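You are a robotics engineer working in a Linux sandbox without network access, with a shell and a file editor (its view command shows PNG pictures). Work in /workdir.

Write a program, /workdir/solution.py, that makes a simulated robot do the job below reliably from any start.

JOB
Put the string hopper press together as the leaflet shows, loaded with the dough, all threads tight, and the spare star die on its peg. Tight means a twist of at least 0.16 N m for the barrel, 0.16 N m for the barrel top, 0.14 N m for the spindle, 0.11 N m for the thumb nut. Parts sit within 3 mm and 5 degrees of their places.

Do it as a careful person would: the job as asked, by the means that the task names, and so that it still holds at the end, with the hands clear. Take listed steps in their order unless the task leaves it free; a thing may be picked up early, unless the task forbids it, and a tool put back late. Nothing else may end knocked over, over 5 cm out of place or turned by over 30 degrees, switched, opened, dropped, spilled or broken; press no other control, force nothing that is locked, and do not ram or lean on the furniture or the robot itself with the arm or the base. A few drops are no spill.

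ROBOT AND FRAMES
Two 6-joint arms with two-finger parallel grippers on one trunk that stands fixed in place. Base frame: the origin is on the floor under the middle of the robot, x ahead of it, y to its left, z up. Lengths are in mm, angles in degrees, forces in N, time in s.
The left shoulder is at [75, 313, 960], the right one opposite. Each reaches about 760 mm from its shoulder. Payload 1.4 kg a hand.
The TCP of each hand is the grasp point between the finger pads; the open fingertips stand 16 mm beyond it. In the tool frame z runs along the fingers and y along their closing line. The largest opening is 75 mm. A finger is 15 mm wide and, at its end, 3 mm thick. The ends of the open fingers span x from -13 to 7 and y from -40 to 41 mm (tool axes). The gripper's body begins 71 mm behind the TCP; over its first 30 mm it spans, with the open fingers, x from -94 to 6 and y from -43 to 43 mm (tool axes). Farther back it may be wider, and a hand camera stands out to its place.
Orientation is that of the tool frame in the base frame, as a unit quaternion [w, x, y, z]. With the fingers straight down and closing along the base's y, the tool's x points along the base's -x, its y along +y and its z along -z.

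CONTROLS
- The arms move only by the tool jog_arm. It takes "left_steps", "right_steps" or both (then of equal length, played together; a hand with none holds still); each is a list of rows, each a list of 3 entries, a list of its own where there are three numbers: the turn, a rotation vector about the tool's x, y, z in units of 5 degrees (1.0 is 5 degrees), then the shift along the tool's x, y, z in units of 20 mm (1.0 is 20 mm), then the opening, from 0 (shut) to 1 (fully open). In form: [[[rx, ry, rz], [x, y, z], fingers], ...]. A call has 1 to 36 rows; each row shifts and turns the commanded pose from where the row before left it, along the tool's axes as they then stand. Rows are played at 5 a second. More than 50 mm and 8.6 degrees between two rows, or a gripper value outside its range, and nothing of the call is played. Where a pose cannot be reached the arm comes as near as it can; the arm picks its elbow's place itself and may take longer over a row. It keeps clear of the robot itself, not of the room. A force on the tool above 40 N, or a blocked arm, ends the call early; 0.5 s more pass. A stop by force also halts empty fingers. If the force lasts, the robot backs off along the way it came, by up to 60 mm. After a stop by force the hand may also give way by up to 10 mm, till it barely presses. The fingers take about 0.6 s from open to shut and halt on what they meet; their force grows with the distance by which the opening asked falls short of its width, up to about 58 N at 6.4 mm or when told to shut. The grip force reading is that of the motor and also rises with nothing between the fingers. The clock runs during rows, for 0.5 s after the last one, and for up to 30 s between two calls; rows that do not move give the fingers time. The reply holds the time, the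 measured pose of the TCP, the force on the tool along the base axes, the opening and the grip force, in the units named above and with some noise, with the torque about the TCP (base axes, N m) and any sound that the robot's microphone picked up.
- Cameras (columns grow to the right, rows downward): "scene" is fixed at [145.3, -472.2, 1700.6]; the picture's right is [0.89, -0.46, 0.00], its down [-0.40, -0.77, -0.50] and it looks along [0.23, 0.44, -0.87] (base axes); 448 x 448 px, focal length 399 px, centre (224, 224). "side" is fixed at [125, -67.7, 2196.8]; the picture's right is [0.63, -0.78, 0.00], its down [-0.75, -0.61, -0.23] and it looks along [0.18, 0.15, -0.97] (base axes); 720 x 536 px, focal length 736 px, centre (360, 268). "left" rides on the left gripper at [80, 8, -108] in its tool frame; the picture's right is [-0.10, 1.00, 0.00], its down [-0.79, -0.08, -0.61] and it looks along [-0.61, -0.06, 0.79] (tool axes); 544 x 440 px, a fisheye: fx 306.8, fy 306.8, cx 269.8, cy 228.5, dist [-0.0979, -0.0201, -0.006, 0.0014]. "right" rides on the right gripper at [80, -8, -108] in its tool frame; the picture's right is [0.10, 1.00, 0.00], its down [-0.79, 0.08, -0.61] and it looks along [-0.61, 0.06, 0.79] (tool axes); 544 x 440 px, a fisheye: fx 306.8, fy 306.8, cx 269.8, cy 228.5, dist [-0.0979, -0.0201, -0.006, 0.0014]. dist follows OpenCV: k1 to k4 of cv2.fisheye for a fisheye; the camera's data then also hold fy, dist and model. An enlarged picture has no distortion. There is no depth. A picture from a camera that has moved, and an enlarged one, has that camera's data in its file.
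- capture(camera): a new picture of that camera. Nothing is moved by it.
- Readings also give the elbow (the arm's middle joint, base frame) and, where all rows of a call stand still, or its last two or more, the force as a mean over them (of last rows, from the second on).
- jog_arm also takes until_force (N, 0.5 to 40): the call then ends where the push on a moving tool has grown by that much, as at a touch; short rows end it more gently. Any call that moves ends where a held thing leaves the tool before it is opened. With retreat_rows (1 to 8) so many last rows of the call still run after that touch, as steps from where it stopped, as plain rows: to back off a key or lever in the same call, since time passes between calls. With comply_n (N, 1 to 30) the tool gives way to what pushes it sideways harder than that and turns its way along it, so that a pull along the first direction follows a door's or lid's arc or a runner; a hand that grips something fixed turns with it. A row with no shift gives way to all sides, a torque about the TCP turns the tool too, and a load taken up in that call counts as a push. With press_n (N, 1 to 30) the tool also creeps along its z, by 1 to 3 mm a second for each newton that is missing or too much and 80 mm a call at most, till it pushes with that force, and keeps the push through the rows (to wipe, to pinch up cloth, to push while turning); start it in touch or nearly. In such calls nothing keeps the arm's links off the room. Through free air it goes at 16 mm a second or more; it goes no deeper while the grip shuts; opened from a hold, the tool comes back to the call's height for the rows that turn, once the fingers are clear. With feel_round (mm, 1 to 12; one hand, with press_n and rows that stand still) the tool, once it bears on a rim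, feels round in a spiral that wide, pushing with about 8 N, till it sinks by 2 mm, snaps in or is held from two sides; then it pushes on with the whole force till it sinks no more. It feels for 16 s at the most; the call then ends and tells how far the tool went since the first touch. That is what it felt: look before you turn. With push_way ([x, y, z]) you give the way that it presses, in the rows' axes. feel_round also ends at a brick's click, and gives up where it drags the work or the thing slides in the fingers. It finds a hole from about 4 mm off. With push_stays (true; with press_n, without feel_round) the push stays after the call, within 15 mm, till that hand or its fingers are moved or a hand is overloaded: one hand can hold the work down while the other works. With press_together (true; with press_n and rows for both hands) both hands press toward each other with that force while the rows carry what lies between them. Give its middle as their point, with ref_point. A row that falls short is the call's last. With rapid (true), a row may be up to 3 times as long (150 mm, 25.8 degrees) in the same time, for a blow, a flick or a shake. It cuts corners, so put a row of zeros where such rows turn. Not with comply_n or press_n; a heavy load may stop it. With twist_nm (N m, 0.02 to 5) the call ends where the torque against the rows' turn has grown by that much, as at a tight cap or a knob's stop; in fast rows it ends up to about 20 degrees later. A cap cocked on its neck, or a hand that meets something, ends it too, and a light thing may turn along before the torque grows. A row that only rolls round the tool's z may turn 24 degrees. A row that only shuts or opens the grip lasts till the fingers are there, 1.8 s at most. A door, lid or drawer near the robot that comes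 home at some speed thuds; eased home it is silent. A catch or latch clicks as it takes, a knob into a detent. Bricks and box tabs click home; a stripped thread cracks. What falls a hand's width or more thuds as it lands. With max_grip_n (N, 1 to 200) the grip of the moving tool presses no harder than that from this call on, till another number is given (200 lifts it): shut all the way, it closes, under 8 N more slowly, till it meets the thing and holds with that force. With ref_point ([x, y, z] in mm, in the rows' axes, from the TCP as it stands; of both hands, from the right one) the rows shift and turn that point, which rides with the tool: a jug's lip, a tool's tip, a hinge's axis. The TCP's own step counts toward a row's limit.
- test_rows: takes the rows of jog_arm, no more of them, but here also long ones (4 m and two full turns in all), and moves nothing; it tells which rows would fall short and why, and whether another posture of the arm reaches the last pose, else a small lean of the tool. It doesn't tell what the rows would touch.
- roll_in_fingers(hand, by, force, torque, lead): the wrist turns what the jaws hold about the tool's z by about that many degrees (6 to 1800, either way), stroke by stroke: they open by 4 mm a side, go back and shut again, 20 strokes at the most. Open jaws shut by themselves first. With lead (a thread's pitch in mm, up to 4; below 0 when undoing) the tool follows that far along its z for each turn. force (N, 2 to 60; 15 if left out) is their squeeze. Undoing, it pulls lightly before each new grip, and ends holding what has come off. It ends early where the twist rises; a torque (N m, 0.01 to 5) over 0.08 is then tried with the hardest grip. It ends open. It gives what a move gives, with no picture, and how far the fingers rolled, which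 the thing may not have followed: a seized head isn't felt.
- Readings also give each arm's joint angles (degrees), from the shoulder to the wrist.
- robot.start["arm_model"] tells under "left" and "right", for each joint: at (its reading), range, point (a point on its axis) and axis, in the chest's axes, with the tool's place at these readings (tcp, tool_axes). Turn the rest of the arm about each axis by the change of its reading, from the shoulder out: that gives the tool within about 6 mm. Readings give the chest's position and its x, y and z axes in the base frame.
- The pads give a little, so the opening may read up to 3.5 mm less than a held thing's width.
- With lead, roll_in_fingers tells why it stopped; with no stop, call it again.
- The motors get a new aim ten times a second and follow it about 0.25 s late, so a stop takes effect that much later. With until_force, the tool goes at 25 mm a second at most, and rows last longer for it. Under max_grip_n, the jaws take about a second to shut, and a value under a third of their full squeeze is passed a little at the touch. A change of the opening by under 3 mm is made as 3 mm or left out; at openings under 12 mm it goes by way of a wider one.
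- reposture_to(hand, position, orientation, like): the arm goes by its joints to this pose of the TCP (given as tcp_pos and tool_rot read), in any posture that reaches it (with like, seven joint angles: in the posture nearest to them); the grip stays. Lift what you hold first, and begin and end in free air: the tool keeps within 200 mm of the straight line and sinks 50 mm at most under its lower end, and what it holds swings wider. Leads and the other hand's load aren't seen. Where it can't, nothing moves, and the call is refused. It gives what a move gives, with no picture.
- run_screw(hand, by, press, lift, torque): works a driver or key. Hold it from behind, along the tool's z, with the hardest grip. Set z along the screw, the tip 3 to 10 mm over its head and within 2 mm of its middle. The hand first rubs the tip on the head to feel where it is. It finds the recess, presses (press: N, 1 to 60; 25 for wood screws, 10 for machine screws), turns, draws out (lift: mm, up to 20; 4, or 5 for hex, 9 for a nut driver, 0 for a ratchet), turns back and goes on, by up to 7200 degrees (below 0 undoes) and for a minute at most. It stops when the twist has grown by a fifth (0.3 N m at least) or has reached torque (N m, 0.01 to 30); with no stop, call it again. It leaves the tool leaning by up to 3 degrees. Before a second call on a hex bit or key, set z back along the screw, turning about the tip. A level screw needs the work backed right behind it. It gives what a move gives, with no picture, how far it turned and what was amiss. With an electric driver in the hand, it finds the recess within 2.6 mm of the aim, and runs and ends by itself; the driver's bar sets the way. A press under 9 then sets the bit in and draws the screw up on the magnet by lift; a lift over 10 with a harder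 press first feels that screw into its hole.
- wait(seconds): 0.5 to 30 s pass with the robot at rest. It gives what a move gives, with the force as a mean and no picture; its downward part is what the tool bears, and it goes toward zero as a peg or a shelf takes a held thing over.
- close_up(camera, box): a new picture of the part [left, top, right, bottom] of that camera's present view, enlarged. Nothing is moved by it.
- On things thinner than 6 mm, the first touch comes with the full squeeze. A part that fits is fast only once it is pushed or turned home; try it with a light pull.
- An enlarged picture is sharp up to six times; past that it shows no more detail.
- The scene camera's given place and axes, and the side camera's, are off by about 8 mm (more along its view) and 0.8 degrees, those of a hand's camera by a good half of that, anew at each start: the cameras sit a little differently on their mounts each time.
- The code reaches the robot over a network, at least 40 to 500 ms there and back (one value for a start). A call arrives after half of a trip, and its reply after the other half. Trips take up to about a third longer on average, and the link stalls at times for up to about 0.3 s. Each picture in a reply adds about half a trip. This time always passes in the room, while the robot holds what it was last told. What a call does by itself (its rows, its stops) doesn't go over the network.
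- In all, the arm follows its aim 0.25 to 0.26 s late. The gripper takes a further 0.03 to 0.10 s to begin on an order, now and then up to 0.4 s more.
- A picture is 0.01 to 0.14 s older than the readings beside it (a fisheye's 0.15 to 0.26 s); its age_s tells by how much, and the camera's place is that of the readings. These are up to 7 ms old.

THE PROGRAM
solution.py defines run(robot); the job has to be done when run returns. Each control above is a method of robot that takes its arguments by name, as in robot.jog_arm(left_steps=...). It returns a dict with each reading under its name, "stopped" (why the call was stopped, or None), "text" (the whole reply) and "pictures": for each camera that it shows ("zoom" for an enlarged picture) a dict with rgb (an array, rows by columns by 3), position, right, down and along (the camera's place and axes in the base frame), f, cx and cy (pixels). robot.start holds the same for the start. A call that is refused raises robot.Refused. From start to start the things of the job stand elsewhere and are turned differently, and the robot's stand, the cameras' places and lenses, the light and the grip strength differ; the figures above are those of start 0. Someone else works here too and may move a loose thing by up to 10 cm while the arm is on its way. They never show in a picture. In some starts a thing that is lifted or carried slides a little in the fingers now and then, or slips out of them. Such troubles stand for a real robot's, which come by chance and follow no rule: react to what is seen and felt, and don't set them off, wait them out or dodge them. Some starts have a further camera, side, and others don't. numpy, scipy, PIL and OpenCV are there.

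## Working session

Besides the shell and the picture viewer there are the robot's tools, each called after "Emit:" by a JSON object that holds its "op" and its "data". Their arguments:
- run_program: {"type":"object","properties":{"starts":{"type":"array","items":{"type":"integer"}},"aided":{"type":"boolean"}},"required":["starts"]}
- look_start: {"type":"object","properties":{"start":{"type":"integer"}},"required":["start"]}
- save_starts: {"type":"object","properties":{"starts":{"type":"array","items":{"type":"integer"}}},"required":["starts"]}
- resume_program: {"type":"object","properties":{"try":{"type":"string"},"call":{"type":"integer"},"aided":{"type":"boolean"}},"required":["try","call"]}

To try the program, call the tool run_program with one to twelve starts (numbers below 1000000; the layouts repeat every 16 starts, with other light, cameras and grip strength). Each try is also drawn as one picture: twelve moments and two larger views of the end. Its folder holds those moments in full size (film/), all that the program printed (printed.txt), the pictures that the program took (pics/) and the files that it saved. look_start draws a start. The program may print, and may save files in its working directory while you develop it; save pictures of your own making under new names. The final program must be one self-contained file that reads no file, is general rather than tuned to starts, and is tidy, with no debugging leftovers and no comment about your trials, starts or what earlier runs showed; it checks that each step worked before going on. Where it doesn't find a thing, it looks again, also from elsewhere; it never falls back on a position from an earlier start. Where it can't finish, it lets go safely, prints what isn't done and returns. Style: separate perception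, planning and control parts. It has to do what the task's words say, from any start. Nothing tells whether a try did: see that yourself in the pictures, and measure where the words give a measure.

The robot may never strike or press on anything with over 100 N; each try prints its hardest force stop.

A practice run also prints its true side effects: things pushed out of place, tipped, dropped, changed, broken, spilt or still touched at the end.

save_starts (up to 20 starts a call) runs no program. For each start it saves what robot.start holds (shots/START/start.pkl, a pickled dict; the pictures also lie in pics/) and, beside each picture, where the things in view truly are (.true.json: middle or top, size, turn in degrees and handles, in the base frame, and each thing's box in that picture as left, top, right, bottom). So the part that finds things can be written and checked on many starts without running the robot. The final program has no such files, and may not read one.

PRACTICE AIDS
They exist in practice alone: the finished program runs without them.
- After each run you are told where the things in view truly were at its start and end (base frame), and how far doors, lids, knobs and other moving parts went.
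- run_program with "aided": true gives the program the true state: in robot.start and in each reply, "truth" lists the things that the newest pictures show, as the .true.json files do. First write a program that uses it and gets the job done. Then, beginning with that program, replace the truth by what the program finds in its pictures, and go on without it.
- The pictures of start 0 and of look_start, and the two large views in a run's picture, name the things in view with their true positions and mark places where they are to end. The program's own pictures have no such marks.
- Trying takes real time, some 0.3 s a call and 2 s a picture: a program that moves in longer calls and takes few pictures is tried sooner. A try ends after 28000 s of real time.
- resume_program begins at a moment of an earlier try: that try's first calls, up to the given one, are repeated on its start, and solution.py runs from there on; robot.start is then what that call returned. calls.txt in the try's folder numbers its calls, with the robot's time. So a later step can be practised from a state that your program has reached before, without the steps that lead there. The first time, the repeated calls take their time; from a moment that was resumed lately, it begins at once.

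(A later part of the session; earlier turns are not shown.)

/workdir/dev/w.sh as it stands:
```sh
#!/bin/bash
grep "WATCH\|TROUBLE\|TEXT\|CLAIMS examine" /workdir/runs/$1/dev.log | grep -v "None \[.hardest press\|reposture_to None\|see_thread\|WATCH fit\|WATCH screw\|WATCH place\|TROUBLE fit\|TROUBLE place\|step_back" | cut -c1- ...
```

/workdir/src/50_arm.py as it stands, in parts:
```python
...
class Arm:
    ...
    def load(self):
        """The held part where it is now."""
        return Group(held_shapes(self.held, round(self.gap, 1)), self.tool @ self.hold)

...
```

Emit:
{"op": "run_program", "data": {"starts": [43,58,40,36,54,41,49,48], "aided": true}}

```text
start 43: the program ran to its end; ended at 1314 s after 763 calls; force stops 0; side effects: none; picture: runs/062_start43/film.png
truly, at the start (base frame, mm): press stand middle [514.0, 171.0, 761.0], turned 19.0 degrees; brass die middle [415.0, 355.0, 735.0], turned -90.0 degrees; star die middle [415.0, 460.0, 735.0], turned -90.0 degrees; dough roll middle [536.0, 488.0, 751.0], turned 91.0 degrees; piston middle [410.0, -51.0, 736.0], turned -89.0 degrees; cross handle middle [487.0, -99.0, 731.0], turned -89.0 degrees; barrel middle [565.0, -47.0, 765.0], turned -89.0 degrees; barrel top middle [530.0, 384.0, 742.0], turned -80.0 degrees; spindle middle [568.0, -152.0, 769.0], turned -89.0 degrees; thumb nut middle [413.0, -156.0, 736.0], turned -89.0 degrees; parts tray middle [480.0, 415.0, 727.0], turned -90.0 degrees
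truly, at the end (base frame, mm): press stand middle [398.0, 127.0, 761.0], turned 19.0 degrees; brass die middle [422.0, 135.0, 800.0], turned -123.0 degrees; star die middle [337.0, 106.0, 741.0], turned -104.0 degrees; dough roll middle [421.0, 134.0, 829.0], turned 47.0 degrees; piston middle [422.0, 134.0, 868.0], turned -68.0 degrees; cross handle middle [422.0, 135.0, 961.0], turned -35.0 degrees; barrel middle [422.0, 135.0, 831.0], turned -19.0 degrees; barrel top middle [422.0, 135.0, 880.0], turned -55.0 degrees; spindle middle [422.0, 135.0, 927.0], turned -36.0 degrees; thumb nut middle [422.0, 135.0, 974.0], turned -9.0 degrees; parts tray middle [480.0, 415.0, 727.0], turned -90.0 degrees; parts tray middle [487.0, -109.0, 733.0], turned -89.0 degrees
truly, parts that move: spice box left side turns from 90 (shut) to 0 (open) degrees: -0 at the start, -0 to -0 on the way, -0 at the end
The press is together, and the star die is on its peg.
calls 763 real 1660s

start 58: the program ran to its end; ended at 1707 s after 966 calls; force stops 0; side effects: none; picture: runs/062_start58/film.png
truly, at the start (base frame, mm): press stand middle [582.0, -41.0, 761.0], turned -111.0 degrees; brass die middle [415.0, 155.0, 735.0], turned -90.0 degrees; star die middle [415.0, 260.0, 735.0], turned -90.0 degrees; dough roll middle [555.0, 287.0, 751.0], turned -38.0 degrees; piston middle [400.0, -246.0, 736.0], turned -88.0 degrees; cross handle middle [477.0, -293.0, 731.0], turned -88.0 degrees; barrel middle [555.0, -240.0, 765.0], turned -88.0 degrees; barrel top middle [590.0, 141.0, 742.0], turned 56.0 degrees; spindle middle [559.0, -345.0, 769.0], turned -88.0 degrees; thumb nut middle [404.0, -351.0, 736.0], turned -88.0 degrees; yellow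 t-shirt middle [532.0, 550.0, 742.0], its own corners (two of the hem, then the upper outer ends) [[481.0, 526.0, 723.0], [536.0, 556.0, 722.0], [565.0, 488.0, 721.0], [488.0, 665.0, 721.0]], the middle of its top edge [577.0, 585.0, 722.0], 22% lying open; parts tray middle [480.0, 215.0, 727.0], turned -90.0 degrees; parts tray middle [477.0, -303.0, 733.0], turned -88.0 degrees
truly, at the end (base frame, mm): press stand middle [400.0, -29.0, 761.0], turned -134.0 degrees; brass die middle [383.0, -48.0, 800.0], turned -117.0 degrees; star die middle [443.0, 18.0, 741.0], turned -76.0 degrees; dough roll middle [382.0, -47.0, 829.0], turned -85.0 degrees; piston middle [382.0, -47.0, 868.0], turned -58.0 degrees; cross handle middle [382.0, -48.0, 961.0], turned 17.0 degrees; barrel middle [383.0, -47.0, 831.0], turned 2.0 degrees; barrel top middle [383.0, -47.0, 880.0], turned 81.0 degrees; spindle middle [383.0, -47.0, 927.0], turned 17.0 degrees; thumb nut middle [383.0, -47.0, 974.0], turned 26.0 degrees; parts tray middle [477.0, -303.0, 733.0], turned -88.0 degrees; yellow t-shirt middle [532.0, 550.0, 742.0], its own corners (two of the hem, then the upper outer ends) [[481.0, 526.0, 723.0], [536.0, 556.0, 722.0], [565.0, 488.0, 721.0], [488.0, 665.0, 721.0]], the middle of its top edge [577.0, 585.0, 722.0], 22% lying open; parts tray middle [480.0, 215.0, 727.0], turned -90.0 degrees
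Attempt 1 to fit the barrel top failed: the barrel top is not where it was.
The press is together, and the star die is on its peg.
calls 966 real 2054s

start 40: the program ran to its end; ended at 1667 s after 1009 calls; force stops 0; side effects: none; picture: runs/062_start40/film.png
truly, at the start (base frame, mm): press stand middle [573.0, 78.0, 761.0], turned 6.0 degrees; brass die middle [424.0, 261.0, 735.0], turned -87.0 degrees; star die middle [419.0, 366.0, 735.0], turned -87.0 degrees; dough roll middle [609.0, 389.0, 751.0], turned -113.0 degrees; piston middle [403.0, -140.0, 736.0], turned -96.0 degrees; cross handle middle [473.0, -198.0, 731.0], turned -96.0 degrees; barrel middle [558.0, -156.0, 765.0], turned -96.0 degrees; barrel top middle [518.0, 359.0, 742.0], turned 180.0 degrees; spindle middle [547.0, -260.0, 769.0], turned -96.0 degrees; thumb nut middle [393.0, -245.0, 736.0], turned -96.0 degrees; parts tray middle [486.0, 325.0, 727.0], turned -87.0 degrees; parts tray middle [472.0, -208.0, 733.0], turned -96.0 degrees
truly, at the end (base frame, mm): press stand middle [394.0, 29.0, 761.0], turned 12.0 degrees; brass die middle [419.0, 35.0, 800.0], turned -117.0 degrees; star die middle [332.0, 15.0, 741.0], turned -105.0 degrees; dough roll middle [418.0, 33.0, 829.0], turned -160.0 degrees; piston middle [420.0, 34.0, 868.0], turned -74.0 degrees; cross handle middle [419.0, 34.0, 961.0], turned -150.0 degrees; barrel middle [419.0, 34.0, 831.0], turned -29.0 degrees; barrel top middle [419.0, 34.0, 880.0], turned -165.0 degrees; spindle middle [419.0, 34.0, 927.0], turned -65.0 degrees; thumb nut middle [419.0, 34.0, 974.0], turned -27.0 degrees; parts tray middle [486.0, 325.0, 727.0], turned -87.0 degrees; parts tray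 middle [472.0, -208.0, 733.0], turned -96.0 degrees; yellow t-shirt middle [532.0, 650.0, 742.0], its own corners (two of the hem, then the upper outer ends) [[481.0, 626.0, 723.0], [536.0, 656.0, 722.0], [565.0, 588.0, 721.0], [488.0, 765.0, 721.0]], the middle of its top edge [578.0, 685.0, 722.0], 22% lying open
Attempt 1 to fit the spindle failed: a move was stopped: stopped in row 7 (right hand): the held thing left the tool; the commanded pose is now the measured one.
Attempt 1 to fit the cross handle failed: the cross handle does not go in.
The press is together, and the star die is on its peg.
calls 1009 real 2059s

start 36: the program ran to its end; ended at 983 s after 834 calls; force stops 0; side effects: none; picture: runs/062_start36/film.png
truly, at the start (base frame, mm): press stand middle [437.0, 146.0, 761.0], turned 25.0 degrees; brass die middle [367.0, 351.0, 735.0], turned -89.0 degrees; star die middle [366.0, 456.0, 735.0], turned -89.0 degrees; dough roll middle [430.0, 410.0, 751.0], turned -108.0 degrees; piston middle [365.0, -53.0, 736.0], turned -90.0 degrees; cross handle middle [440.0, -104.0, 731.0], turned -90.0 degrees; barrel middle [520.0, -54.0, 765.0], turned -90.0 degrees; barrel top middle [526.0, 357.0, 742.0], turned -63.0 degrees; spindle middle [519.0, -159.0, 769.0], turned -90.0 degrees; thumb nut middle [364.0, -158.0, 736.0], turned -90.0 degrees; parts tray middle [431.0, 412.0, 727.0], turned -89.0 degrees; parts tray middle [439.0, -114.0, 733.0], turned -90.0 degrees; leaflet middle [771.0, 58.0, 853.0], turned -98.0 degrees
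truly, at the end (base frame, mm): press stand middle [358.0, 132.0, 761.0], turned 20.0 degrees; brass die middle [367.0, 351.0, 735.0], turned -89.0 degrees; star die middle [380.0, 448.0, 734.0], turned -76.0 degrees; dough roll middle [431.0, 410.0, 751.0], turned -108.0 degrees; piston middle [365.0, -53.0, 736.0], turned -90.0 degrees; cross handle middle [440.0, -104.0, 731.0], turned -90.0 degrees; barrel middle [520.0, -54.0, 765.0], turned -90.0 degrees; barrel top middle [526.0, 357.0, 742.0], turned -63.0 degrees; spindle middle [519.0, -159.0, 769.0], turned -90.0 degrees; thumb nut middle [364.0, -158.0, 736.0], turned -90.0 degrees; parts tray middle [432.0, 412.0, 727.0], turned -89.0 degrees; parts tray middle [439.0, -114.0, 733.0], turned -90.0 degrees; yellow t-shirt middle [482.0, 750.0, 742.0], its own corners (two of the hem, then the upper outer ends) [[431.0, 727.0, 723.0], [486.0, 756.0, 722.0], [515.0, 688.0, 721.0], [438.0, 865.0, 721.0]], the middle of its top edge [528.0, 785.0, 722.0], 22% lying open
Attempt 1 to fit the star die failed: a move was stopped: out of reach.
Attempt 2 to fit the star die failed: the star die does not go in.
Attempt 3 to fit the star die failed: the star die is not where it was.
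Attempt 4 to fit the star die failed: the star die is not where it was.
Attempt 5 to fit the star die failed: the star die is not where it was.
Attempt 6 to fit the star die failed: the star die is not to be seen.
Attempt 7 to fit the star die failed: the star die is not in its seat.
Attempt 8 to fit the star die failed: the star die is not to be seen.
Attempt 9 to fit the star die failed: the star die is not in its seat.
Attempt 10 to fit the star die failed: the star die is not to be seen.
Stopped: it was not possible to fit the star die. Not done: star die, brass die, barrel, dough, piston, barrel top, spindle, cross handle, thumb nut
calls 833 real 1151s

start 54: the program ran to its end; ended at 3124 s after 1825 calls; force stops 0; side effects: none; picture: runs/062_start54/film.png
truly, at the start (base frame, mm): press stand middle [500.0, 110.0, 761.0], turned 93.0 degrees; brass die middle [412.0, 320.0, 735.0], turned -89.0 degrees; star die middle [411.0, 425.0, 735.0], turned -89.0 degrees; dough roll middle [561.0, 414.0, 751.0], turned -116.0 degrees; piston middle [393.0, -106.0, 736.0], turned -88.0 degrees; cross handle middle [469.0, -153.0, 731.0], turned -88.0 degrees; barrel middle [547.0, -101.0, 765.0], turned -88.0 degrees; barrel top middle [514.0, 323.0, 742.0], turned -18.0 degrees; spindle middle [550.0, -206.0, 769.0], turned -88.0 degrees; thumb nut middle [395.0, -211.0, 736.0], turned -88.0 degrees; parts tray middle [477.0, 381.0, 727.0], turned -89.0 degrees; parts tray middle [469.0, -163.0, 733.0], turned -88.0 degrees
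truly, at the end (base frame, mm): press stand middle [401.0, 80.0, 761.0], turned 105.0 degrees; brass die middle [394.0, 105.0, 800.0], turned -122.0 degrees; star die middle [417.0, 19.0, 741.0], turned -142.0 degrees; dough roll middle [395.0, 103.0, 829.0], turned -157.0 degrees; piston middle [395.0, 104.0, 868.0], turned -69.0 degrees; cross handle middle [395.0, 105.0, 961.0], turned -113.0 degrees; barrel middle [395.0, 105.0, 831.0], turned -30.0 degrees; barrel top middle [395.0, 105.0, 880.0], turned -94.0 degrees; spindle middle [395.0, 105.0, 927.0], turned -22.0 degrees; thumb nut middle [395.0, 105.0, 974.0], turned -27.0 degrees; parts tray middle [477.0, 381.0, 727.0], turned -89.0 degrees; parts tray middle [469.0, -163.0, 733.0], turned -88.0 degrees; yellow t-shirt middle [532.0, 700.0, 742.0], its own corners (two of the hem, then the upper outer ends) [[481.0, 676.0, 723.0], [536.0, 706.0, 722.0], [565.0, 638.0, 721.0], [488.0, 815.0, 721.0]], the middle of its top edge [578.0, 735.0, 722.0], 22% lying open
Attempt 1 to fit the barrel failed: the barrel does not go in.
Attempt 2 to fit the barrel failed: the barrel does not go in.
Attempt 1 to fit the barrel top failed: a move was stopped: stopped in row 19 (left hand): the held thing left the tool; the commanded pose is now the measured one.
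Attempt 2 to fit the barrel top failed: the barrel top is not in its seat.
Attempt 3 to fit the barrel top failed: the barrel top is not where it was.
Attempt 4 to fit the barrel top failed: the barrel top is not where it was.
Attempt 5 to fit the barrel top failed: the fingers did not close on the barrel top.
Attempt 6 to fit the barrel top failed: the barrel top is not where it was.
Attempt 7 to fit the barrel top failed: a move was stopped: stopped in row 6 (left hand): the held thing left the tool; the commanded pose is now the measured one.
Attempt 8 to fit the barrel top failed: a move was stopped: stopped in row 6 (left hand): the held thing left the tool; the commanded pose is now the measured one.
The press is together, and the star die is on its peg.
calls 1825 real 3502s

start 41: the program ran to its end; ended at 1391 s after 748 calls; force stops 0; side effects: none; picture: runs/062_start41/film.png
truly, at the start (base frame, mm): press stand middle [520.0, 152.0, 761.0], turned -103.0 degrees; brass die middle [368.0, 375.0, 735.0], turned -85.0 degrees; star die middle [359.0, 480.0, 735.0], turned -85.0 degrees; dough roll middle [496.0, 453.0, 751.0], turned 43.0 degrees; piston middle [335.0, -72.0, 736.0], turned -81.0 degrees; cross handle middle [417.0, -111.0, 731.0], turned -81.0 degrees; barrel middle [489.0, -49.0, 765.0], turned -81.0 degrees; barrel top middle [456.0, 348.0, 742.0], turned -107.0 degrees; spindle middle [504.0, -153.0, 769.0], turned -81.0 degrees; thumb nut middle [351.0, -176.0, 736.0], turned -81.0 degrees; parts tray middle [418.0, -121.0, 733.0], turned -81.0 degrees; parts tray middle [427.0, 441.0, 727.0], turned -85.0 degrees
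truly, at the end (base frame, mm): press stand middle [324.0, 114.0, 761.0], turned -101.0 degrees; brass die middle [319.0, 90.0, 800.0], turned -137.0 degrees; star die middle [335.0, 177.0, 741.0], turned -79.0 degrees; dough roll middle [321.0, 90.0, 829.0], turned -14.0 degrees; piston middle [320.0, 90.0, 868.0], turned -64.0 degrees; cross handle middle [319.0, 90.0, 961.0], turned -91.0 degrees; barrel middle [319.0, 90.0, 831.0], turned 3.0 degrees; barrel top middle [319.0, 90.0, 880.0], turned -92.0 degrees; spindle middle [319.0, 90.0, 927.0], turned -1.0 degrees; thumb nut middle [319.0, 90.0, 974.0], turned -19.0 degrees; parts tray middle [427.0, 441.0, 727.0], turned -85.0 degrees; parts tray middle [418.0, -121.0, 733.0], turned -81.0 degrees; yellow t-shirt middle [482.0, 750.0, 742.0], its own corners (two of the hem, then the upper outer ends) [[431.0, 727.0, 723.0], [486.0, 756.0, 722.0], [514.0, 688.0, 721.0], [438.0, 865.0, 721.0]], the middle of its top edge [527.0, 785.0, 722.0], 22% lying open
The press is together, and the star die is on its peg.
calls 748 real 1740s

start 49: the program ran to its end; ended at 1371 s after 743 calls; force stops 0; side effects: none; picture: runs/062_start49/film.png
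truly, at the start (base frame, mm): press stand middle [513.0, 50.0, 761.0], turned -79.0 degrees; brass die middle [312.0, 243.0, 735.0], turned -87.0 degrees; star die middle [307.0, 348.0, 735.0], turned -87.0 degrees; dough roll middle [386.0, 327.0, 751.0], turned -103.0 degrees; piston middle [303.0, -156.0, 736.0], turned -88.0 degrees; cross handle middle [380.0, -203.0, 731.0], turned -88.0 degrees; barrel middle [457.0, -150.0, 765.0], turned -88.0 degrees; barrel top middle [432.0, 233.0, 742.0], turned 72.0 degrees; spindle middle [462.0, -255.0, 769.0], turned -88.0 degrees; thumb nut middle [307.0, -261.0, 736.0], turned -88.0 degrees; parts tray middle [380.0, -213.0, 733.0], turned -88.0 degrees; parts tray middle [374.0, 306.0, 727.0], turned -87.0 degrees
truly, at the end (base frame, mm): press stand middle [330.0, 40.0, 761.0], turned -88.0 degrees; brass die middle [330.0, 15.0, 800.0], turned -122.0 degrees; star die middle [327.0, 105.0, 741.0], turned -180.0 degrees; dough roll middle [331.0, 14.0, 829.0], turned -156.0 degrees; piston middle [330.0, 15.0, 868.0], turned -69.0 degrees; cross handle middle [330.0, 15.0, 961.0], turned -164.0 degrees; barrel middle [330.0, 15.0, 831.0], turned 1.0 degrees; barrel top middle [330.0, 15.0, 880.0], turned 94.0 degrees; spindle middle [330.0, 15.0, 927.0], turned 16.0 degrees; thumb nut middle [330.0, 15.0, 974.0], turned 5.0 degrees; parts tray middle [374.0, 306.0, 727.0], turned -87.0 degrees; parts tray middle [380.0, -213.0, 733.0], turned -88.0 degrees; yellow t-shirt middle [432.0, 650.0, 742.0], its own corners (two of the hem, then the upper outer ends) [[381.0, 627.0, 723.0], [436.0, 656.0, 722.0], [465.0, 588.0, 721.0], [388.0, 765.0, 721.0]], the middle of its top edge [478.0, 685.0, 722.0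], 22% lying open
The press is together, and the star die is on its peg.
calls 743 real 1709s

start 48: the program ran to its end; ended at 1763 s after 1020 calls; force stops 0; side effects: none; picture: runs/062_start48/film.png
truly, at the start (base frame, mm): press stand middle [520.0, 114.0, 761.0], turned 172.0 degrees; brass die middle [444.0, 320.0, 735.0], turned -93.0 degrees; star die middle [449.0, 424.0, 735.0], turned -93.0 degrees; dough roll middle [569.0, 419.0, 751.0], turned -93.0 degrees; piston middle [403.0, -112.0, 736.0], turned -83.0 degrees; cross handle middle [483.0, -152.0, 731.0], turned -83.0 degrees; barrel middle [556.0, -93.0, 765.0], turned -83.0 degrees; barrel top middle [590.0, 335.0, 742.0], turned -64.0 degrees; spindle middle [569.0, -197.0, 769.0], turned -83.0 degrees; thumb nut middle [416.0, -216.0, 736.0], turned -83.0 degrees; parts tray middle [512.0, 376.0, 727.0], turned -93.0 degrees; parts tray middle [484.0, -162.0, 733.0], turned -83.0 degrees
truly, at the end (base frame, mm): press stand middle [403.0, 74.0, 761.0], turned 172.0 degrees; brass die middle [378.0, 77.0, 800.0], turned -132.0 degrees; star die middle [466.0, 66.0, 741.0], turned -139.0 degrees; dough roll middle [376.0, 78.0, 829.0], turned -169.0 degrees; piston middle [379.0, 77.0, 868.0], turned -61.0 degrees; cross handle middle [378.0, 77.0, 961.0], turned -13.0 degrees; barrel middle [378.0, 77.0, 831.0], turned 9.0 degrees; barrel top middle [378.0, 77.0, 880.0], turned -47.0 degrees; spindle middle [378.0, 77.0, 927.0], turned -15.0 degrees; thumb nut middle [378.0, 77.0, 974.0], turned -28.0 degrees; parts tray middle [512.0, 376.0, 727.0], turned -93.0 degrees; parts tray middle [484.0, -162.0, 733.0], turned -83.0 degrees; yellow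 t-shirt middle [532.0, 700.0, 742.0], its own corners (two of the hem, then the upper outer ends) [[481.0, 677.0, 723.0], [536.0, 706.0, 722.0], [564.0, 638.0, 721.0], [488.0, 815.0, 721.0]], the middle of its top edge [577.0, 735.0, 722.0], 22% lying open
Attempt 1 to fit the dough failed: a move was stopped: stopped in row 12 (left hand): the held thing left the tool; the commanded pose is now the measured one.
Attempt 1 to fit the cross handle failed: the cross handle does not go in.
Attempt 2 to fit the cross handle failed: the cross handle does not go in.
The press is together, and the star die is on its peg.
calls 1020 real 2011s
```

```bash
cd /workdir && dev/w.sh 062_start36 170 | head -60
```

```text
[19] WATCH learn_arm None  None 
[54] WATCH learn_arm None  None 
[61] CLAIMS examine spindle False ([519.0, -159.0, 769.0], [724.0, 814.0], -90.0, 0)
[65] CLAIMS examine spindle 0.95 lean 0 bearing 0 at [ 518. -145.  723.] ([519.0, -159.0, 769.0], [724.0, 814.0], -90.0, 0)
[65] WATCH prepare None  None 
[83] WATCH drag_stand None  None 
[83] WATCH draw_stand_near None  None 
[94] WATCH take star die  off [ 66. 345.] z 30 yaw -109 tilt 0 stand [381. 141.] 20 
[97] WATCH bring star die  off [0. 4.] z 43 yaw -103 tilt 1 stand [381. 141.] 20 6.409141953303902
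[98] TEXT jog_arm None ["left hand out of reach, approached as far as the arm can: row 3 (row 3: the arm would meet the robot's body; short by 3.0 mm and 0.0 degrees)"]
[98] TROUBLE put_in star die a move was stopped: out of reach ([298.0, 111.0, 759.0], [757.0, 761.0], -83.0, 1)
[103] WATCH bring star die  off [ 7. -5.] z 45 yaw -73 tilt 1 stand [381. 141.] 20 36.31427986637081
[591] TROUBLE put_in star die the star die does not go in ([340.0, 86.0, 752.0], [746.0, 758.0], -57.0, 9)
[617] WATCH put_back star die  off [ 82. 338.] z 0 yaw -96 tilt 23 stand [381. 141.] 20 
[621] TROUBLE take star die the star die is not where it was ([380.0, 448.0, 734.0], [720.0, 749.0], -76.0, 23)
[624] WATCH put_back None  None 
[627] WATCH locate star die  off [ 82. 338.] z 0 yaw -96 tilt 23 stand [381. 141.] 20 
[635] TROUBLE take star die the star die is not where it was ([380.0, 448.0, 734.0], [720.0, 749.0], -76.0, 23)
[638] WATCH put_back None  None 
[645] CLAIMS examine star die 0.26 lean 0 bearing 0 at [197. 478. 732.] ([380.0, 448.0, 734.0], [720.0, 749.0], -76.0, 23)
[672] CLAIMS examine star die 0.23 lean 0 bearing 0 at [363. 456. 731.] ([380.0, 448.0, 734.0], [720.0, 749.0], -76.0, 23)
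[672] WATCH locate star die  off [ 82. 338.] z 0 yaw -96 tilt 23 stand [381. 141.] 20 
[688] TROUBLE take star die the star die is not where it was ([380.0, 448.0, 734.0], [720.0, 749.0], -76.0, 23)
[691] WATCH put_back None  None 
[698] CLAIMS examine star die False ([380.0, 448.0, 734.0], [720.0, 749.0], -76.0, 23)
[724] TROUBLE locate star die the star die is not to be seen ([380.0, 448.0, 734.0], [720.0, 749.0], -76.0, 23)
[739] TROUBLE confirm star die the star die is not in its seat ([380.0, 448.0, 734.0], [720.0, 749.0], -76.0, 23)
[776] TROUBLE locate star die the star die is not to be seen ([380.0, 448.0, 734.0], [720.0, 749.0], -76.0, 23)
[791] TROUBLE confirm star die the star die is not in its seat ([380.0, 448.0, 734.0], [720.0, 749.0], -76.0, 23)
[828] TROUBLE locate star die the star die is not to be seen ([380.0, 448.0, 734.0], [720.0, 749.0], -76.0, 23)
[831] WATCH put_back None  None 
[833] WATCH put_back None  None 
[833] WATCH put_back None  None 
```

```bash
cd /workdir; dev/w.sh 062_start54 170 | sed -n '8,75p'
```

```text
[86] WATCH bring star die  off [-1.  1.] z 41 yaw 113 tilt 1 stand [395. 104.] 105 -35.75121191518478
[101] WATCH put_in star die  off [-1.  1.] z 22 yaw 113 tilt 1 stand [395. 104.] 105 
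[104] WATCH confirm star die est z 19.8 off [-1.  1.] z 20 yaw 113 tilt 0 stand [395. 104.] 105 
[115] WATCH take brass die  off [ 16. 216.] z 29 yaw 166 tilt 0 stand [395. 104.] 105 
[118] WATCH bring brass die  off [-1.  1.] z 98 yaw 134 tilt 0 stand [395. 104.] 105 -27.74604693058671
[125] WATCH put_in brass die  off [-1.  1.] z 86 yaw 134 tilt 1 stand [395. 104.] 105 
[128] WATCH confirm brass die est z 79.0 off [-1.  1.] z 79 yaw 134 tilt 0 stand [395. 104.] 105 
[141] WATCH take barrel  off [ 149. -207.] z 17 yaw 167 tilt 1 stand [395. 104.] 105 
[144] WATCH bring barrel  off [ 0. -2.] z 98 yaw -136 tilt 1 stand [395. 104.] 105 80.08128768541789
[343] TROUBLE put_in barrel the barrel does not go in ([393.0, 101.0, 844.0], [802.0, 885.0], -39.0, 1)
[353] WATCH bring barrel  off [-2. -2.] z 98 yaw -115 tilt 1 stand [395. 104.] 105 100.03911281361258
[919] TROUBLE put_in barrel the barrel does not go in ([392.0, 102.0, 848.0], [805.0, 892.0], -14.0, 3)
[944] WATCH put_back barrel  off [ 148. -208.] z 4 yaw 171 tilt 0 stand [395. 104.] 105 
[956] WATCH take barrel  off [ 145. -205.] z 10 yaw 171 tilt 1 stand [395. 104.] 105 
[959] WATCH bring barrel  off [-3. -0.] z 96 yaw -121 tilt 1 stand [395. 104.] 105 32.114539165916526
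[984] WATCH put_in barrel  off [-1.  1.] z 76 yaw -120 tilt 0 stand [395. 104.] 105 
[986] WATCH start_thread barrel  off [0. 1.] z 75 yaw 91 tilt 0 stand [395. 104.] 105 0.8333333333333334
[1054] WATCH tighten barrel est z 69.0 off [0. 1.] z 70 yaw -132 tilt 0 stand [395. 104.] 105 True
[1058] WATCH confirm barrel est z 70.0 off [0. 1.] z 70 yaw -132 tilt 0 stand [395. 104.] 105 
[1070] WATCH take dough  off [163. 308.] z 15 yaw 140 tilt 1 stand [395. 104.] 105 
[1073] WATCH bring dough  off [-4.  2.] z 164 yaw 98 tilt 0 stand [395. 104.] 105 -27.84200563427175
[1078] WATCH put_in dough  off [-1.  1.] z 122 yaw 98 tilt 1 stand [395. 104.] 105 
[1081] WATCH confirm dough est z 82.0 off [ 0. -1.] z 82 yaw 98 tilt 0 stand [395. 104.] 105 
[1093] WATCH take piston  off [  -5. -206.] z 13 yaw 167 tilt 1 stand [395. 104.] 105 
[1096] WATCH bring piston  off [-3. -1.] z 160 yaw -174 tilt 1 stand [395. 104.] 105 -27.851900279570156
[1103] WATCH put_in piston  off [ 0. -0.] z 136 yaw -174 tilt 1 stand [395. 104.] 105 
[1106] WATCH confirm piston est z 136.0 off [ 0. -0.] z 136 yaw -174 tilt 0 stand [395. 104.] 105 
[1118] WATCH take barrel top  off [117. 218.] z 17 yaw -123 tilt 1 stand [395. 104.] 105 
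[1120] TEXT jog_arm stopped in row 19 (left hand): the held thing left the tool; the commanded pose is now the measured one ['heard: thud', 'stopped in row 19 (left hand)
[1121] TROUBLE bring barrel top a move was stopped: stopped in row 19 (left hand): the held thing left the tool; the commanded pose is now the measured one ([345.0, 189.0
[1131] TROUBLE confirm barrel top the barrel top is not in its seat ([345.0, 189.0, 738.0], [720.0, 756.0], 43.0, 180)
[1137] WATCH locate barrel top  off [-50.  85.] z 0 yaw -62 tilt 180 stand [395. 104.] 105 
[1146] TROUBLE take barrel top the barrel top is not where it was ([345.0, 189.0, 738.0], [720.0, 756.0], 43.0, 180)
[1155] WATCH locate barrel top  off [-50.  85.] z 0 yaw -62 tilt 180 stand [395. 104.] 105 
[1165] TROUBLE take barrel top the barrel top is not where it was ([345.0, 189.0, 738.0], [720.0, 756.0], 43.0, 180)
[1184] CLAIMS examine barrel top 0.69 lean 175 bearing -41 at [359. 199. 721.] ([345.0, 189.0, 738.0], [720.0, 756.0], 43.0, 180)
[1184] WATCH locate barrel top  off [-50.  85.] z 0 yaw -62 tilt 180 stand [395. 104.] 105 
[1184] WATCH plan_righting barrel top left lean 175 grasp 0 50 release [528. 337. 722.] 105 -40 left 265
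[1195] WATCH take barrel top  off [-50.  85.] z 18 yaw -62 tilt 180 stand [395. 104.] 105 
[1210] WATCH put_back barrel top  off [135. 194.] z -14 yaw 92 tilt 143 stand [395. 104.] 105 
[1217] CLAIMS examine barrel top 0.84 lean 143 bearing 12 at [539. 314. 724.] ([530.0, 298.0, 744.0], [706.0, 783.0], -163.0, 143)
[1217] WATCH locate barrel top  off [135. 194.] z -14 yaw 92 tilt 143 stand [395. 104.] 105 
[1217] WATCH plan_righting barrel top left lean 143 grasp 11 0 release [528. 337. 734.] -75 55 left 88
[1233] TROUBLE take barrel top the fingers did not close on the barrel top ([530.0, 298.0, 744.0], [706.0, 783.0], -163.0, 142)
[1236] WATCH plan_righting barrel top left lean 139 grasp 35 0 release [528. 337. 722.] -75 50 left 89
[1255] TROUBLE take barrel top the barrel top is not where it was ([530.0, 298.0, 744.0], [706.0, 783.0], -163.0, 142)
[1265] CLAIMS examine barrel top 0.84 lean 144 bearing 13 at [539. 314. 724.] ([530.0, 298.0, 744.0], [706.0, 783.0], -163.0, 142)
[1265] WATCH locate barrel top  off [135. 194.] z -14 yaw 92 tilt 142 stand [395. 104.] 105 
[1265] WATCH plan_righting barrel top left lean 144 grasp 11 0 release [528. 337. 734.] -75 55 left 89
[1288] WATCH take barrel top  off [132. 194.] z -1 yaw 91 tilt 143 stand [395. 104.] 105 
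[1296] WATCH put_back barrel top  off [ 92. 180.] z -14 yaw -14 tilt 143 stand [395. 104.] 105 
[1300] CLAIMS examine barrel top 0.78 lean 141 bearing 65 at [501. 293. 723.] ([487.0, 284.0, 744.0], [706.0, 783.0], 91.0, 143)
[1300] WATCH locate barrel top  off [ 92. 180.] z -14 yaw -14 tilt 143 stand [395. 104.] 105 
[1300] WATCH plan_righting barrel top left lean 141 grasp 67 -20 release [528. 337. 722.] -105 30 left 91
[1309] WATCH take barrel top  off [ 89. 179.] z 0 yaw -14 tilt 143 stand [395. 104.] 105 
[1327] WATCH put_back barrel top  off [122. 181.] z -16 yaw -159 tilt 141 stand [395. 104.] 105 
[1331] CLAIMS examine barrel top 0.86 lean 141 bearing 178 at [538. 298. 722.] ([517.0, 285.0, 745.0], [704.0, 786.0], -54.0, 141)
[1331] WATCH locate barrel top  off [122. 181.] z -16 yaw -159 tilt 141 stand [395. 104.] 105 
[1331] WATCH plan_righting barrel top left lean -141 grasp -1 50 release [528. 337. 734.] -105 -45 left -46
[1340] TEXT jog_arm stopped in row 6 (left hand): the held thing left the tool; the commanded pose is now the measured one ['stopped in row 6 (left hand): the held thing 
[1341] TROUBLE take barrel top a move was stopped: stopped in row 6 (left hand): the held thing left the tool; the commanded pose is now the measured one ([509.0, 283.0, 
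[1348] CLAIMS examine barrel top 0.81 lean 179 bearing 23 at [523. 298. 725.] ([509.0, 283.0, 742.0], [724.0, 760.0], -45.0, 180)
[1348] WATCH locate barrel top  off [114. 179.] z 4 yaw -150 tilt 180 stand [395. 104.] 105 
[1348] WATCH plan_righting barrel top left lean 179 grasp 0 50 release [528. 337. 722.] 105 -40 left 269
[1361] WATCH take barrel top  off [114. 179.] z 20 yaw -150 tilt 180 stand [395. 104.] 105 
[1363] TEXT jog_arm stopped in row 6 (left hand): the held thing left the tool; the commanded pose is now the measured one ['stopped in row 6 (left hand): the held thing 
[1364] TROUBLE put_back barrel top a move was stopped: stopped in row 6 (left hand): the held thing left the tool; the commanded pose is now the measured one ([521.0, 292
[1371] CLAIMS examine barrel top 0.83 lean 143 bearing -128 at [537. 311. 726.] ([521.0, 292.0, 744.0], [706.0, 783.0], -58.0, 143)
```

```bash
cd /workdir && sed -n '/^\[9[5-9]\]/,/^\[160\]/p' runs/062_start36/dev.log | grep -v "fit fit_hold\|fit fix_hand" | sed 's/ gap.*f \[/ f [/; s/ m \[.*//' | cut -c1-190 | head -75
```

```text
[95] l relax<travel t133 tip [341.5 464.7 744.4] lag [-0.13 -0.07 -0.05  0.17 -0.07 -0.01] mv [ 0.13  0.07  0.05 -0.17  0.07  0.01] f [-3.9 -2.1  0.7]
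[96] l follow<travel t139 tip [285.  121.1 757.8] lag [ 0.25  0.94  0.2  -0.52  0.4   0.14] mv [68.64 -7.91  8.02  2.46 17.15 73.08] f [0.3 0.2 2.6]
[97] WATCH bring star die  off [0. 4.] z 43 yaw -103 tilt 1 stand [381. 141.] 20 6.409141953303902
[98] TEXT jog_arm None ["left hand out of reach, approached as far as the arm can: row 3 (row 3: the arm would meet the robot's body; short by 3.0 mm and 0.0 degrees)"]
[98] l follow<slide t141 tip [285.7 119.1 751.2] lag [ 0.23  1.73 -0.99 -1.48  0.03  0.23] mv [ 0.44  1.54 -0.28 -1.29  0.03  0.2 ] f [-1.6  3.1  2.3]
[98] TROUBLE put_in star die a move was stopped: out of reach ([298.0, 111.0, 759.0], [757.0, 761.0], -83.0, 1)
[98] TROUBLE place star die a move was stopped: out of reach ([298.0, 111.0, 759.0], [757.0, 761.0], -83.0, 1)
[98] TROUBLE fit star die a move was stopped: out of reach ([298.0, 111.0, 759.0], [757.0, 761.0], -83.0, 1)
[99] l relax<step_back t142 tip [287.3 117.8 752.1] lag [-0.04  0.02  0.27 -0.03 -0.05  0.  ] mv [ 0.04 -0.02 -0.27  0.03  0.05 -0.  ] f [-1.9  2.8 -0.1]
[100] l follow<slide t143 tip [290.5 114.5 756.2] lag [-0.1  -1.28  0.16  0.96  0.03 -0.  ] mv [ 0.09 -0.38 -0.81  0.69 -0.03 -0.01] f [ 1.2  0.3 -4.4]
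[100] WATCH step_back star die  off [ 5. -4.] z 42 yaw -103 tilt 0 stand [381. 141.] 20 
[101] l relax<travel t144 tip [292.3 113.2 755.7] lag [ 0.02 -0.21  0.1   0.49  0.   -0.02] mv [-0.02  0.21 -0.1  -0.49 -0.    0.02] f [-3.6  3.9  1.1]
[102] l follow<travel t147 tip [292.3 113.3 759. ] lag [ 0.07 -0.21  0.3   1.    0.45  0.26] mv [ 0.1   0.54 -2.32  8.07  3.88 30.68] f [-2.8  2.5  0.2]
[103] WATCH bring star die  off [ 7. -5.] z 45 yaw -73 tilt 1 stand [381. 141.] 20 36.31427986637081
[104] l follow<slide t148 tip [291.8 113.7 746.2] lag [ 0.06  0.19  0.44  0.49  0.08 -0.  ] mv [ 0.08  2.69  0.04 -1.88 -0.06  0.33] f [-1.1  1.5  2.3]
[105] l settle<line_up t149 tip [291.9 113.7 746.3] lag [ 0.01  0.01  0.01  1.22 -0.    0.  ] mv [-0.01 -0.01 -0.01  0.    0.   -0.  ] f [-2.2  1.9  0.1]
[106] l settle<line_up t150 tip [292.5 113.  747.4] lag [-0.01 -0.18  0.73  0.49 -0.    0.03] mv [ 0.01  0.19 -0.73  0.9  -0.   -0.03] f [0.5 0.7 0.9]
[107] l settle<line_up t151 tip [290.4 114.1 747.1] lag [-0.1  -0.23  0.74  0.96  0.01 -0.02] mv [ 0.09  0.06 -0.01  0.48 -0.01  0.05] f [1.1 0.7 0.4]
[108] l settle<line_up t152 tip [290.1 116.2 747. ] lag [-0.03 -0.25  0.74  0.78  0.21  0.04] mv [-0.07  0.02  0.    0.32  0.33 -0.05] f [-1.2  1.7  0.4]
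[109] l relax<settle t153 tip [294.  113.1 747.7] lag [-0.   -0.33  0.79  0.02 -0.03  0.02] mv [ 0.    0.33 -0.79 -0.02  0.03 -0.02] f [-2.3  3.7 -1.5]
[110] l settle<line_up t154 tip [293.  112.6 745.8] lag [-0.01 -1.49  1.37  0.03 -0.19 -0.43] mv [ 0.01 -0.14  0.89 -1.36 -0.37 -0.05] f [ 2.8 -2.4 -2.3]
[111] l settle<line_up t155 tip [293.2 112.7 746.3] lag [ 0.02 -0.13  0.39  0.94  0.36  0.03] mv [-0.03  0.13 -0.39  0.58  0.03 -0.03] f [-2.9  2.4  0.6]
[112] l settle<line_up t156 tip [290.7 114.3 746.2] lag [-0.04 -0.15  0.4   1.04  0.01 -0.01] mv [ 0.06  0.02 -0.02  0.65 -0.01  0.05] f [-1.7  1.6  1.7]
[113] l settle<line_up t157 tip [290.8 115.1 746.6] lag [ 0.02 -0.11  0.48  0.66  0.33  0.04] mv [-0.06 -0.04 -0.07  0.25  0.11 -0.05] f [-2.5  2.4  0.7]
[114] l settle<line_up t158 tip [290.6 114.4 746.5] lag [-0.09 -0.17  0.51  1.    0.01  0.  ] mv [ 0.11  0.05 -0.03 -0.04 -0.01  0.04] f [-0.6  1.1  1. ]
[115] l settle<line_up t159 tip [290.6 114.8 746.5] lag [-0.04 -0.17  0.53  1.1   0.4   0.01] mv [-0.05  0.   -0.02  0.07  0.02 -0.01] f [-2.1  2.   1.4]
[116] l settle<line_up t160 tip [289.6 115.2 746.6] lag [-0.05 -0.14  0.52  1.03  0.1   0.02] mv [ 0.01 -0.02  0.01  0.24 -0.1  -0.  ] f [-0.7  1.2  0.3]
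[117] l settle<line_up t161 tip [289.7 115.6 746.7] lag [-0.03 -0.15  0.57  1.08  0.36  0.03] mv [-0.02  0.   -0.05  0.12  0.08 -0.01] f [-0.9  1.1  0.1]
[118] l relax<settle t162 tip [294.2 111.8 748.5] lag [ 0.01 -0.09  0.76  0.06  0.01 -0.01] mv [-0.01  0.09 -0.76 -0.06 -0.01  0.01] f [-2.7  2.3  1.1]
[120] l settle<line_up t163 tip [292.2 113.7 748.8] lag [0.1  0.01 0.15 1.06 0.06 0.  ] mv [-0.1  -0.01 -0.15  0.85 -0.06 -0.  ] f [-2.5  3.   0.3]
[121] l settle<line_up t164 tip [292.2 113.7 748.6] lag [ 0.1  -0.32  0.62  0.81  0.06  0.04] mv [ 0.01  0.33 -0.47  0.52  0.   -0.03] f [-3.1  2.1  0.8]
[122] l settle<line_up t165 tip [291.4 114.4 744.8] lag [ 0.07 -1.45  0.99  0.22  0.    0.01] mv [ 0.03 -0.78  2.66 -3.72  0.05  0.02] f [ 1.4 -0.4 -1.9]
[123] l settle<line_up t166 tip [291.5 113.7 745.9] lag [-0.02 -1.3   0.39  0.96 -0.01  0.01] mv [ 0.09 -0.02 -0.39  0.59  0.01  0.  ] f [-0.4  2.2 -2.3]
[124] l settle<line_up t167 tip [290.2 114.4 745. ] lag [-0.08 -0.18  0.37  1.21 -0.   -0.02] mv [ 0.06  0.18  0.03  0.13 -0.01  0.03] f [-2.2  1.9  1.4]
[125] l settle<line_up t168 tip [289.4 116.3 745.6] lag [-0.04 -0.98  0.5   0.92  0.19 -0.09] mv [-0.04 -0.05 -0.13  0.67  0.31  0.07] f [-1.1  1.1 -1.6]
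[126] l relax<settle t169 tip [293.2 113.1 746.6] lag [-0.01 -0.13  0.55  0.26  0.    0.01] mv [ 0.01  0.13 -0.55 -0.25 -0.   -0.01] f [-0.9  3.2  2. ]
[127] l settle<line_up t170 tip [292.1 112.5 744.3] lag [-0.02 -1.41  1.08  0.52 -0.07 -0.32] mv [ 0.02 -0.19  1.15 -1.76 -0.4  -0.19] f [ 3.4 -2.9 -1.8]
[128] l settle<line_up t171 tip [292.2 112.8 745.3] lag [-0.06 -1.41  1.04  1.01  0.25 -0.  ] mv [ 0.04 -0.23  0.04  0.14  0.19  0.  ] f [ 2.1 -2.5 -2.5]
[129] l settle<line_up t172 tip [291.3 114.1 745.7] lag [-0.11 -1.56  1.24  0.7   0.08  0.01] mv [-0.23 -0.08 -0.03  0.45 -0.08 -0.01] f [ 1.7 -1.7 -2.2]
[130] l settle<line_up t173 tip [291.2 114.1 745.3] lag [-0.02 -0.09 -0.01  1.29  0.08 -0.03] mv [ 0.02  0.09  0.01 -0.07 -0.    0.04] f [-2.4  2.3  0.1]
[131] l settle<line_up t174 tip [290.8 113.3 745.4] lag [-0.15 -0.05 -0.02  1.39  0.11 -0.03] mv [ 0.13 -0.04  0.01 -0.03 -0.03 -0.  ] f [-0.3  0.6 -0.3]
[132] l settle<line_up t175 tip [291.4 113.9 745.5] lag [-0.05 -0.22  0.32  1.14  0.52 -0.01] mv [-0.1   0.17 -0.33  0.41  0.1  -0.02] f [-2.3  2.   0. ]
[133] l settle<line_up t176 tip [288.5 115.4 745.8] lag [-0.12 -0.15  0.33  0.94  0.07 -0.02] mv [ 0.08 -0.07 -0.02  0.78 -0.07  0.01] f [-2.2  3.4 -1.3]
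[134] l settle<line_up t177 tip [290.1 115.  745.7] lag [-0.06 -0.23  0.39  0.88  0.46  0.01] mv [-0.07  0.08 -0.06 -0.29  0.11 -0.03] f [-1.6  1.1  0.1]
[135] l relax<settle t178 tip [293.5 112.2 746.3] lag [ 0.01 -0.2   0.51  0.26  0.02 -0.01] mv [-0.01  0.2  -0.51 -0.25 -0.02  0.01] f [-0.7  3.2  1. ]
[137] l settle<line_up t179 tip [292.3 113.2 745.5] lag [ 0.01 -0.17  0.22  1.13 -0.   -0.02] mv [-0.01  0.17 -0.22  0.46  0.    0.02] f [-2.4  2.7  0.6]
[138] l settle<line_up t180 tip [290.2 114.6 746.1] lag [-0.06 -0.86  0.36  1.01 -0.04  0.03] mv [ 0.07 -0.05 -0.14  0.83  0.04 -0.04] f [-0.1  0.5 -2. ]
[139] l relax<settle t180 tip [293.1 112.3 747.3] lag [ 0.04 -0.06  0.49  0.02  0.05  0.01] mv [-0.04  0.06 -0.49 -0.02 -0.05 -0.02] f [-1.1  2.3  1. ]
[140] l settle<line_up t181 tip [291.8 114.1 744.1] lag [-0.16 -1.6   1.09  0.23  0.07 -0.33] mv [-0.17 -0.29  1.63 -2.11 -0.07 -0.03] f [ 1.9 -3.1 -2.8]
[141] l settle<line_up t182 tip [290.4 115.4 745. ] lag [ 0.02 -1.34  0.16  0.94  0.06 -0.01] mv [-0.02 -0.09 -0.16  0.79  0.    0.01] f [-0.2 -0.5 -5.9]
[142] l settle<line_up t183 tip [290.6 113.9 745.4] lag [-0.14 -0.11  0.51  0.46  0.08 -0.09] mv [ 0.16  0.11 -0.35  0.29 -0.01  0.08] f [-0.8  1.1  0.7]
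[143] l settle<line_up t184 tip [290.5 114.4 745.4] lag [-0.08 -0.14  0.53  0.91  0.54 -0.08] mv [-0.06  0.02 -0.02  0.08  0.01 -0.01] f [-0.4  0.8  0.8]
[144] l settle<line_up t185 tip [289.6 116.  745.6] lag [-0.12 -0.14  0.62  0.54  0.3  -0.06] mv [ 0.04  0.01 -0.09  0.53  0.3  -0.01] f [-2.1  1.7  0.8]
[145] l settle<line_up t186 tip [289.7 115.8 745.6] lag [-0.08 -0.13  0.59  0.62  0.08 -0.08] mv [-0.04 -0.01  0.03 -0.08 -0.08  0.02] f [-1.4  0.7  1.6]
[146] l settle<line_up t187 tip [289.6 115.7 745.6] lag [-0.1  -0.11  0.59  0.72  0.09 -0.08] mv [ 0.02 -0.02  0.    0.01 -0.01  0.  ] f [-0.3 -0.5  0.8]
[147] l settle<line_up t188 tip [288.4 117.  745.4] lag [-0.05 -0.21  0.67  0.42  0.11 -0.09] mv [-0.05  0.09 -0.08  0.46 -0.02  0.01] f [-0.2  0.6  0.2]
[148] l relax<settle t189 tip [290.9 113.5 745.7] lag [-0.23 -0.3   0.61  0.11 -0.07  0.01] mv [ 0.23  0.31 -0.61 -0.1   0.07 -0.01] f [-3.   2.3  0.7]
[150] l settle<line_up t190 tip [292.8 112.9 746.3] lag [ 0.01 -0.11  0.43  0.9   0.05  0.01] mv [-0.01  0.11 -0.43  0.1  -0.05 -0.01] f [-1.6  3.6  0. ]
[151] l settle<line_up t191 tip [290.5 114.9 746.5] lag [ 0.03 -0.06  0.43  0.98  0.05  0.01] mv [-0.02 -0.04 -0.    0.72  0.01  0.  ] f [-2.4  3.  -0.1]
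[152] l settle<line_up t192 tip [290.8 114.7 746.3] lag [ 0.03 -0.15  0.52  0.88  0.05  0.01] mv [ 0.    0.09 -0.09  0.01 -0.    0.  ] f [-2.9  2.6  0.4]
[153] l settle<line_up t193 tip [290.3 115.9 746. ] lag [ 0.16 -0.27  0.6   0.81  0.07  0.07] mv [-0.13  0.11 -0.08  0.3  -0.02 -0.06] f [-5.   4.6  1.6]
[154] l settle<line_up t194 tip [290.9 113.5 744.7] lag [ 0.02 -1.46  1.03  0.18 -0.22 -0.03] mv [ 0.14 -0.81  1.88 -3.01 -0.24  0.1 ] f [ 3.2 -2.3 -2.6]
[155] l settle<line_up t195 tip [291.  113.9 746. ] lag [-0.04 -1.28  0.41  0.79  0.25 -0.02] mv [ 0.06 -0.03 -0.41  0.79  0.26 -0.01] f [-0.1  1.5 -3.8]
[156] l relax<settle t196 tip [294.6 111.1 747.2] lag [ 0.05 -0.09  0.54  0.14  0.08  0.04] mv [-0.05  0.09 -0.54 -0.14 -0.07 -0.04] f [-2.8  4.2  2. ]
[157] l settle<line_up t197 tip [292.  112.8 745.2] lag [-0.21 -1.42  1.23  0.1  -0.09 -0.05] mv [-0.15 -0.09  0.82 -0.66 -0.33  0.05] f [ 2.7 -3.  -2. ]
[158] l settle<line_up t198 tip [291.1 113.9 745.1] lag [ 0.05 -0.06  0.05  1.06  0.46 -0.02] mv [-0.05  0.06 -0.05  0.36  0.02 -0.02] f [-2.8  1.5 -0.1]
[159] l settle<line_up t199 tip [291.8 112.7 745.8] lag [-0.03 -0.18  0.51  0.86  0.55 -0.02] mv [ 0.09  0.12 -0.46  0.4  -0.03 -0.  ] f [-1.8  2.4  0.7]
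[160] l settle<line_up t200 tip [291.  114.3 745.7] lag [-0.04 -0.22  0.53  1.06  0.56  0.  ] mv [ 0.    0.03 -0.02  0.35  0.28 -0.02] f [-1.7  2.2  0.7]
```

```bash
cd /workdir && grep "^\[\(96\|98\|99\|102\|109\|118\|300\|400\|500\)," runs/062_start36/raw.log | cut -c1-260; python3 - <<'E'
import pickle,glob
d=pickle.load(open(sorted(glob.glob('/workdir/runs/062_start36/cp*'))[0],'rb'))
print(d['start']['arm_model']['left']['range'])
E
grep -c "meet the robot" runs/*/dev.log | grep -v ":0"; grep -h "meet the robot" runs/*/dev.log | cut -c1-200 | head; ls runs/062_start36/film
```

```text
[96, "left", "follow<travel", [40.0, 19.5, 0.0, 132.2, 15.0, 98.9, 42.8], [288.9, 103.1, 777.7], [0.138, -0.033, 0.99, -0.018], [40.254, 20.382, 132.325, 14.422, 99.316, 42.933], [40.007, 19.506, 132.163, 14.985, 98.921, 42.793]]
[98, "left", "follow<slide", [40.4, 21.1, 0.0, 131.9, 13.7, 99.0, 43.0], [289.4, 99.6, 771.6], [0.138, -0.031, 0.99, -0.02], [40.677, 22.724, 130.853, 12.177, 98.975, 43.227], [40.443, 21.051, 131.883, 13.697, 98.95, 42.997]]
[99, "left", "relax<step_back", [40.5, 21.1, 0.0, 131.6, 13.7, 99.0, 43.0], [290.9, 98.3, 772.6], [0.14, -0.031, 0.989, -0.021], [40.443, 20.99, 131.842, 13.655, 98.944, 43.0], [40.478, 21.035, 131.609, 13.725, 98.997, 42.993]]
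[102, "left", "follow<travel", [40.7, 21.4, 0.0, 128.4, 22.0, 102.8, 73.7], [295.8, 92.1, 779.3], [0.132, -0.289, 0.948, 0.001], [40.722, 21.133, 128.647, 22.953, 103.273, 73.946], [40.648, 21.411, 128.385, 21.997, 102.835, 73.677]]
[109, "left", "relax<settle", [40.8, 24.7, 0.0, 126.9, 21.8, 103.1, 74.0], [297.1, 91.3, 767.5], [0.127, -0.289, 0.949, 0.013], [40.753, 24.288, 127.649, 21.793, 103.098, 73.976], [40.757, 24.683, 126.899, 21.801, 103.131, 73.957]]
[118, "left", "relax<settle", [40.8, 24.8, 0.0, 126.4, 22.2, 102.9, 73.9], [297.2, 90.0, 768.3], [0.124, -0.289, 0.949, 0.013], [40.788, 24.631, 127.184, 22.293, 102.879, 73.889], [40.78, 24.787, 126.46, 22.259, 102.878, 73.899]]
[300, "left", "settle<line_up", [40.8, 24.0, 0.0, 128.8, 20.8, 103.6, 78.1], [293.4, 94.6, 765.4], [0.13, -0.323, 0.937, 0.013], [40.792, 23.618, 129.477, 21.784, 103.678, 78.094], [40.843, 23.974, 128.822, 20.835, 103.593, 78.102]]
[400, "left", "relax<settle", [40.5, 23.5, 0.0, 130.3, 16.5, 102.4, 69.8], [295.6, 92.7, 764.6], [0.137, -0.259, 0.956, -0.008], [40.666, 23.314, 130.36, 17.166, 102.478, 69.89], [40.514, 23.445, 130.299, 16.506, 102.406, 69.787]]
[[-148.0, 173.0], [-88.0, 118.0], [0.0, 0.0], [2.0, 175.0], [-88.0, 88.0], [2.0, 178.0], [-118.0, 118.0]]
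runs/062_start36/dev.log:1
[98] TEXT jog_arm None ["left hand out of reach, approached as far as the arm can: row 3 (row 3: the arm would meet the robot's body; short by 3.0 mm and 0.0 degrees)"]
00_0s.png
01_37s.png
02_79s.png
03_114s.png
04_164s.png
05_227s.png
06_351s.png
07_482s.png
08_631s.png
09_739s.png
10_866s.png
11_983s.png
```

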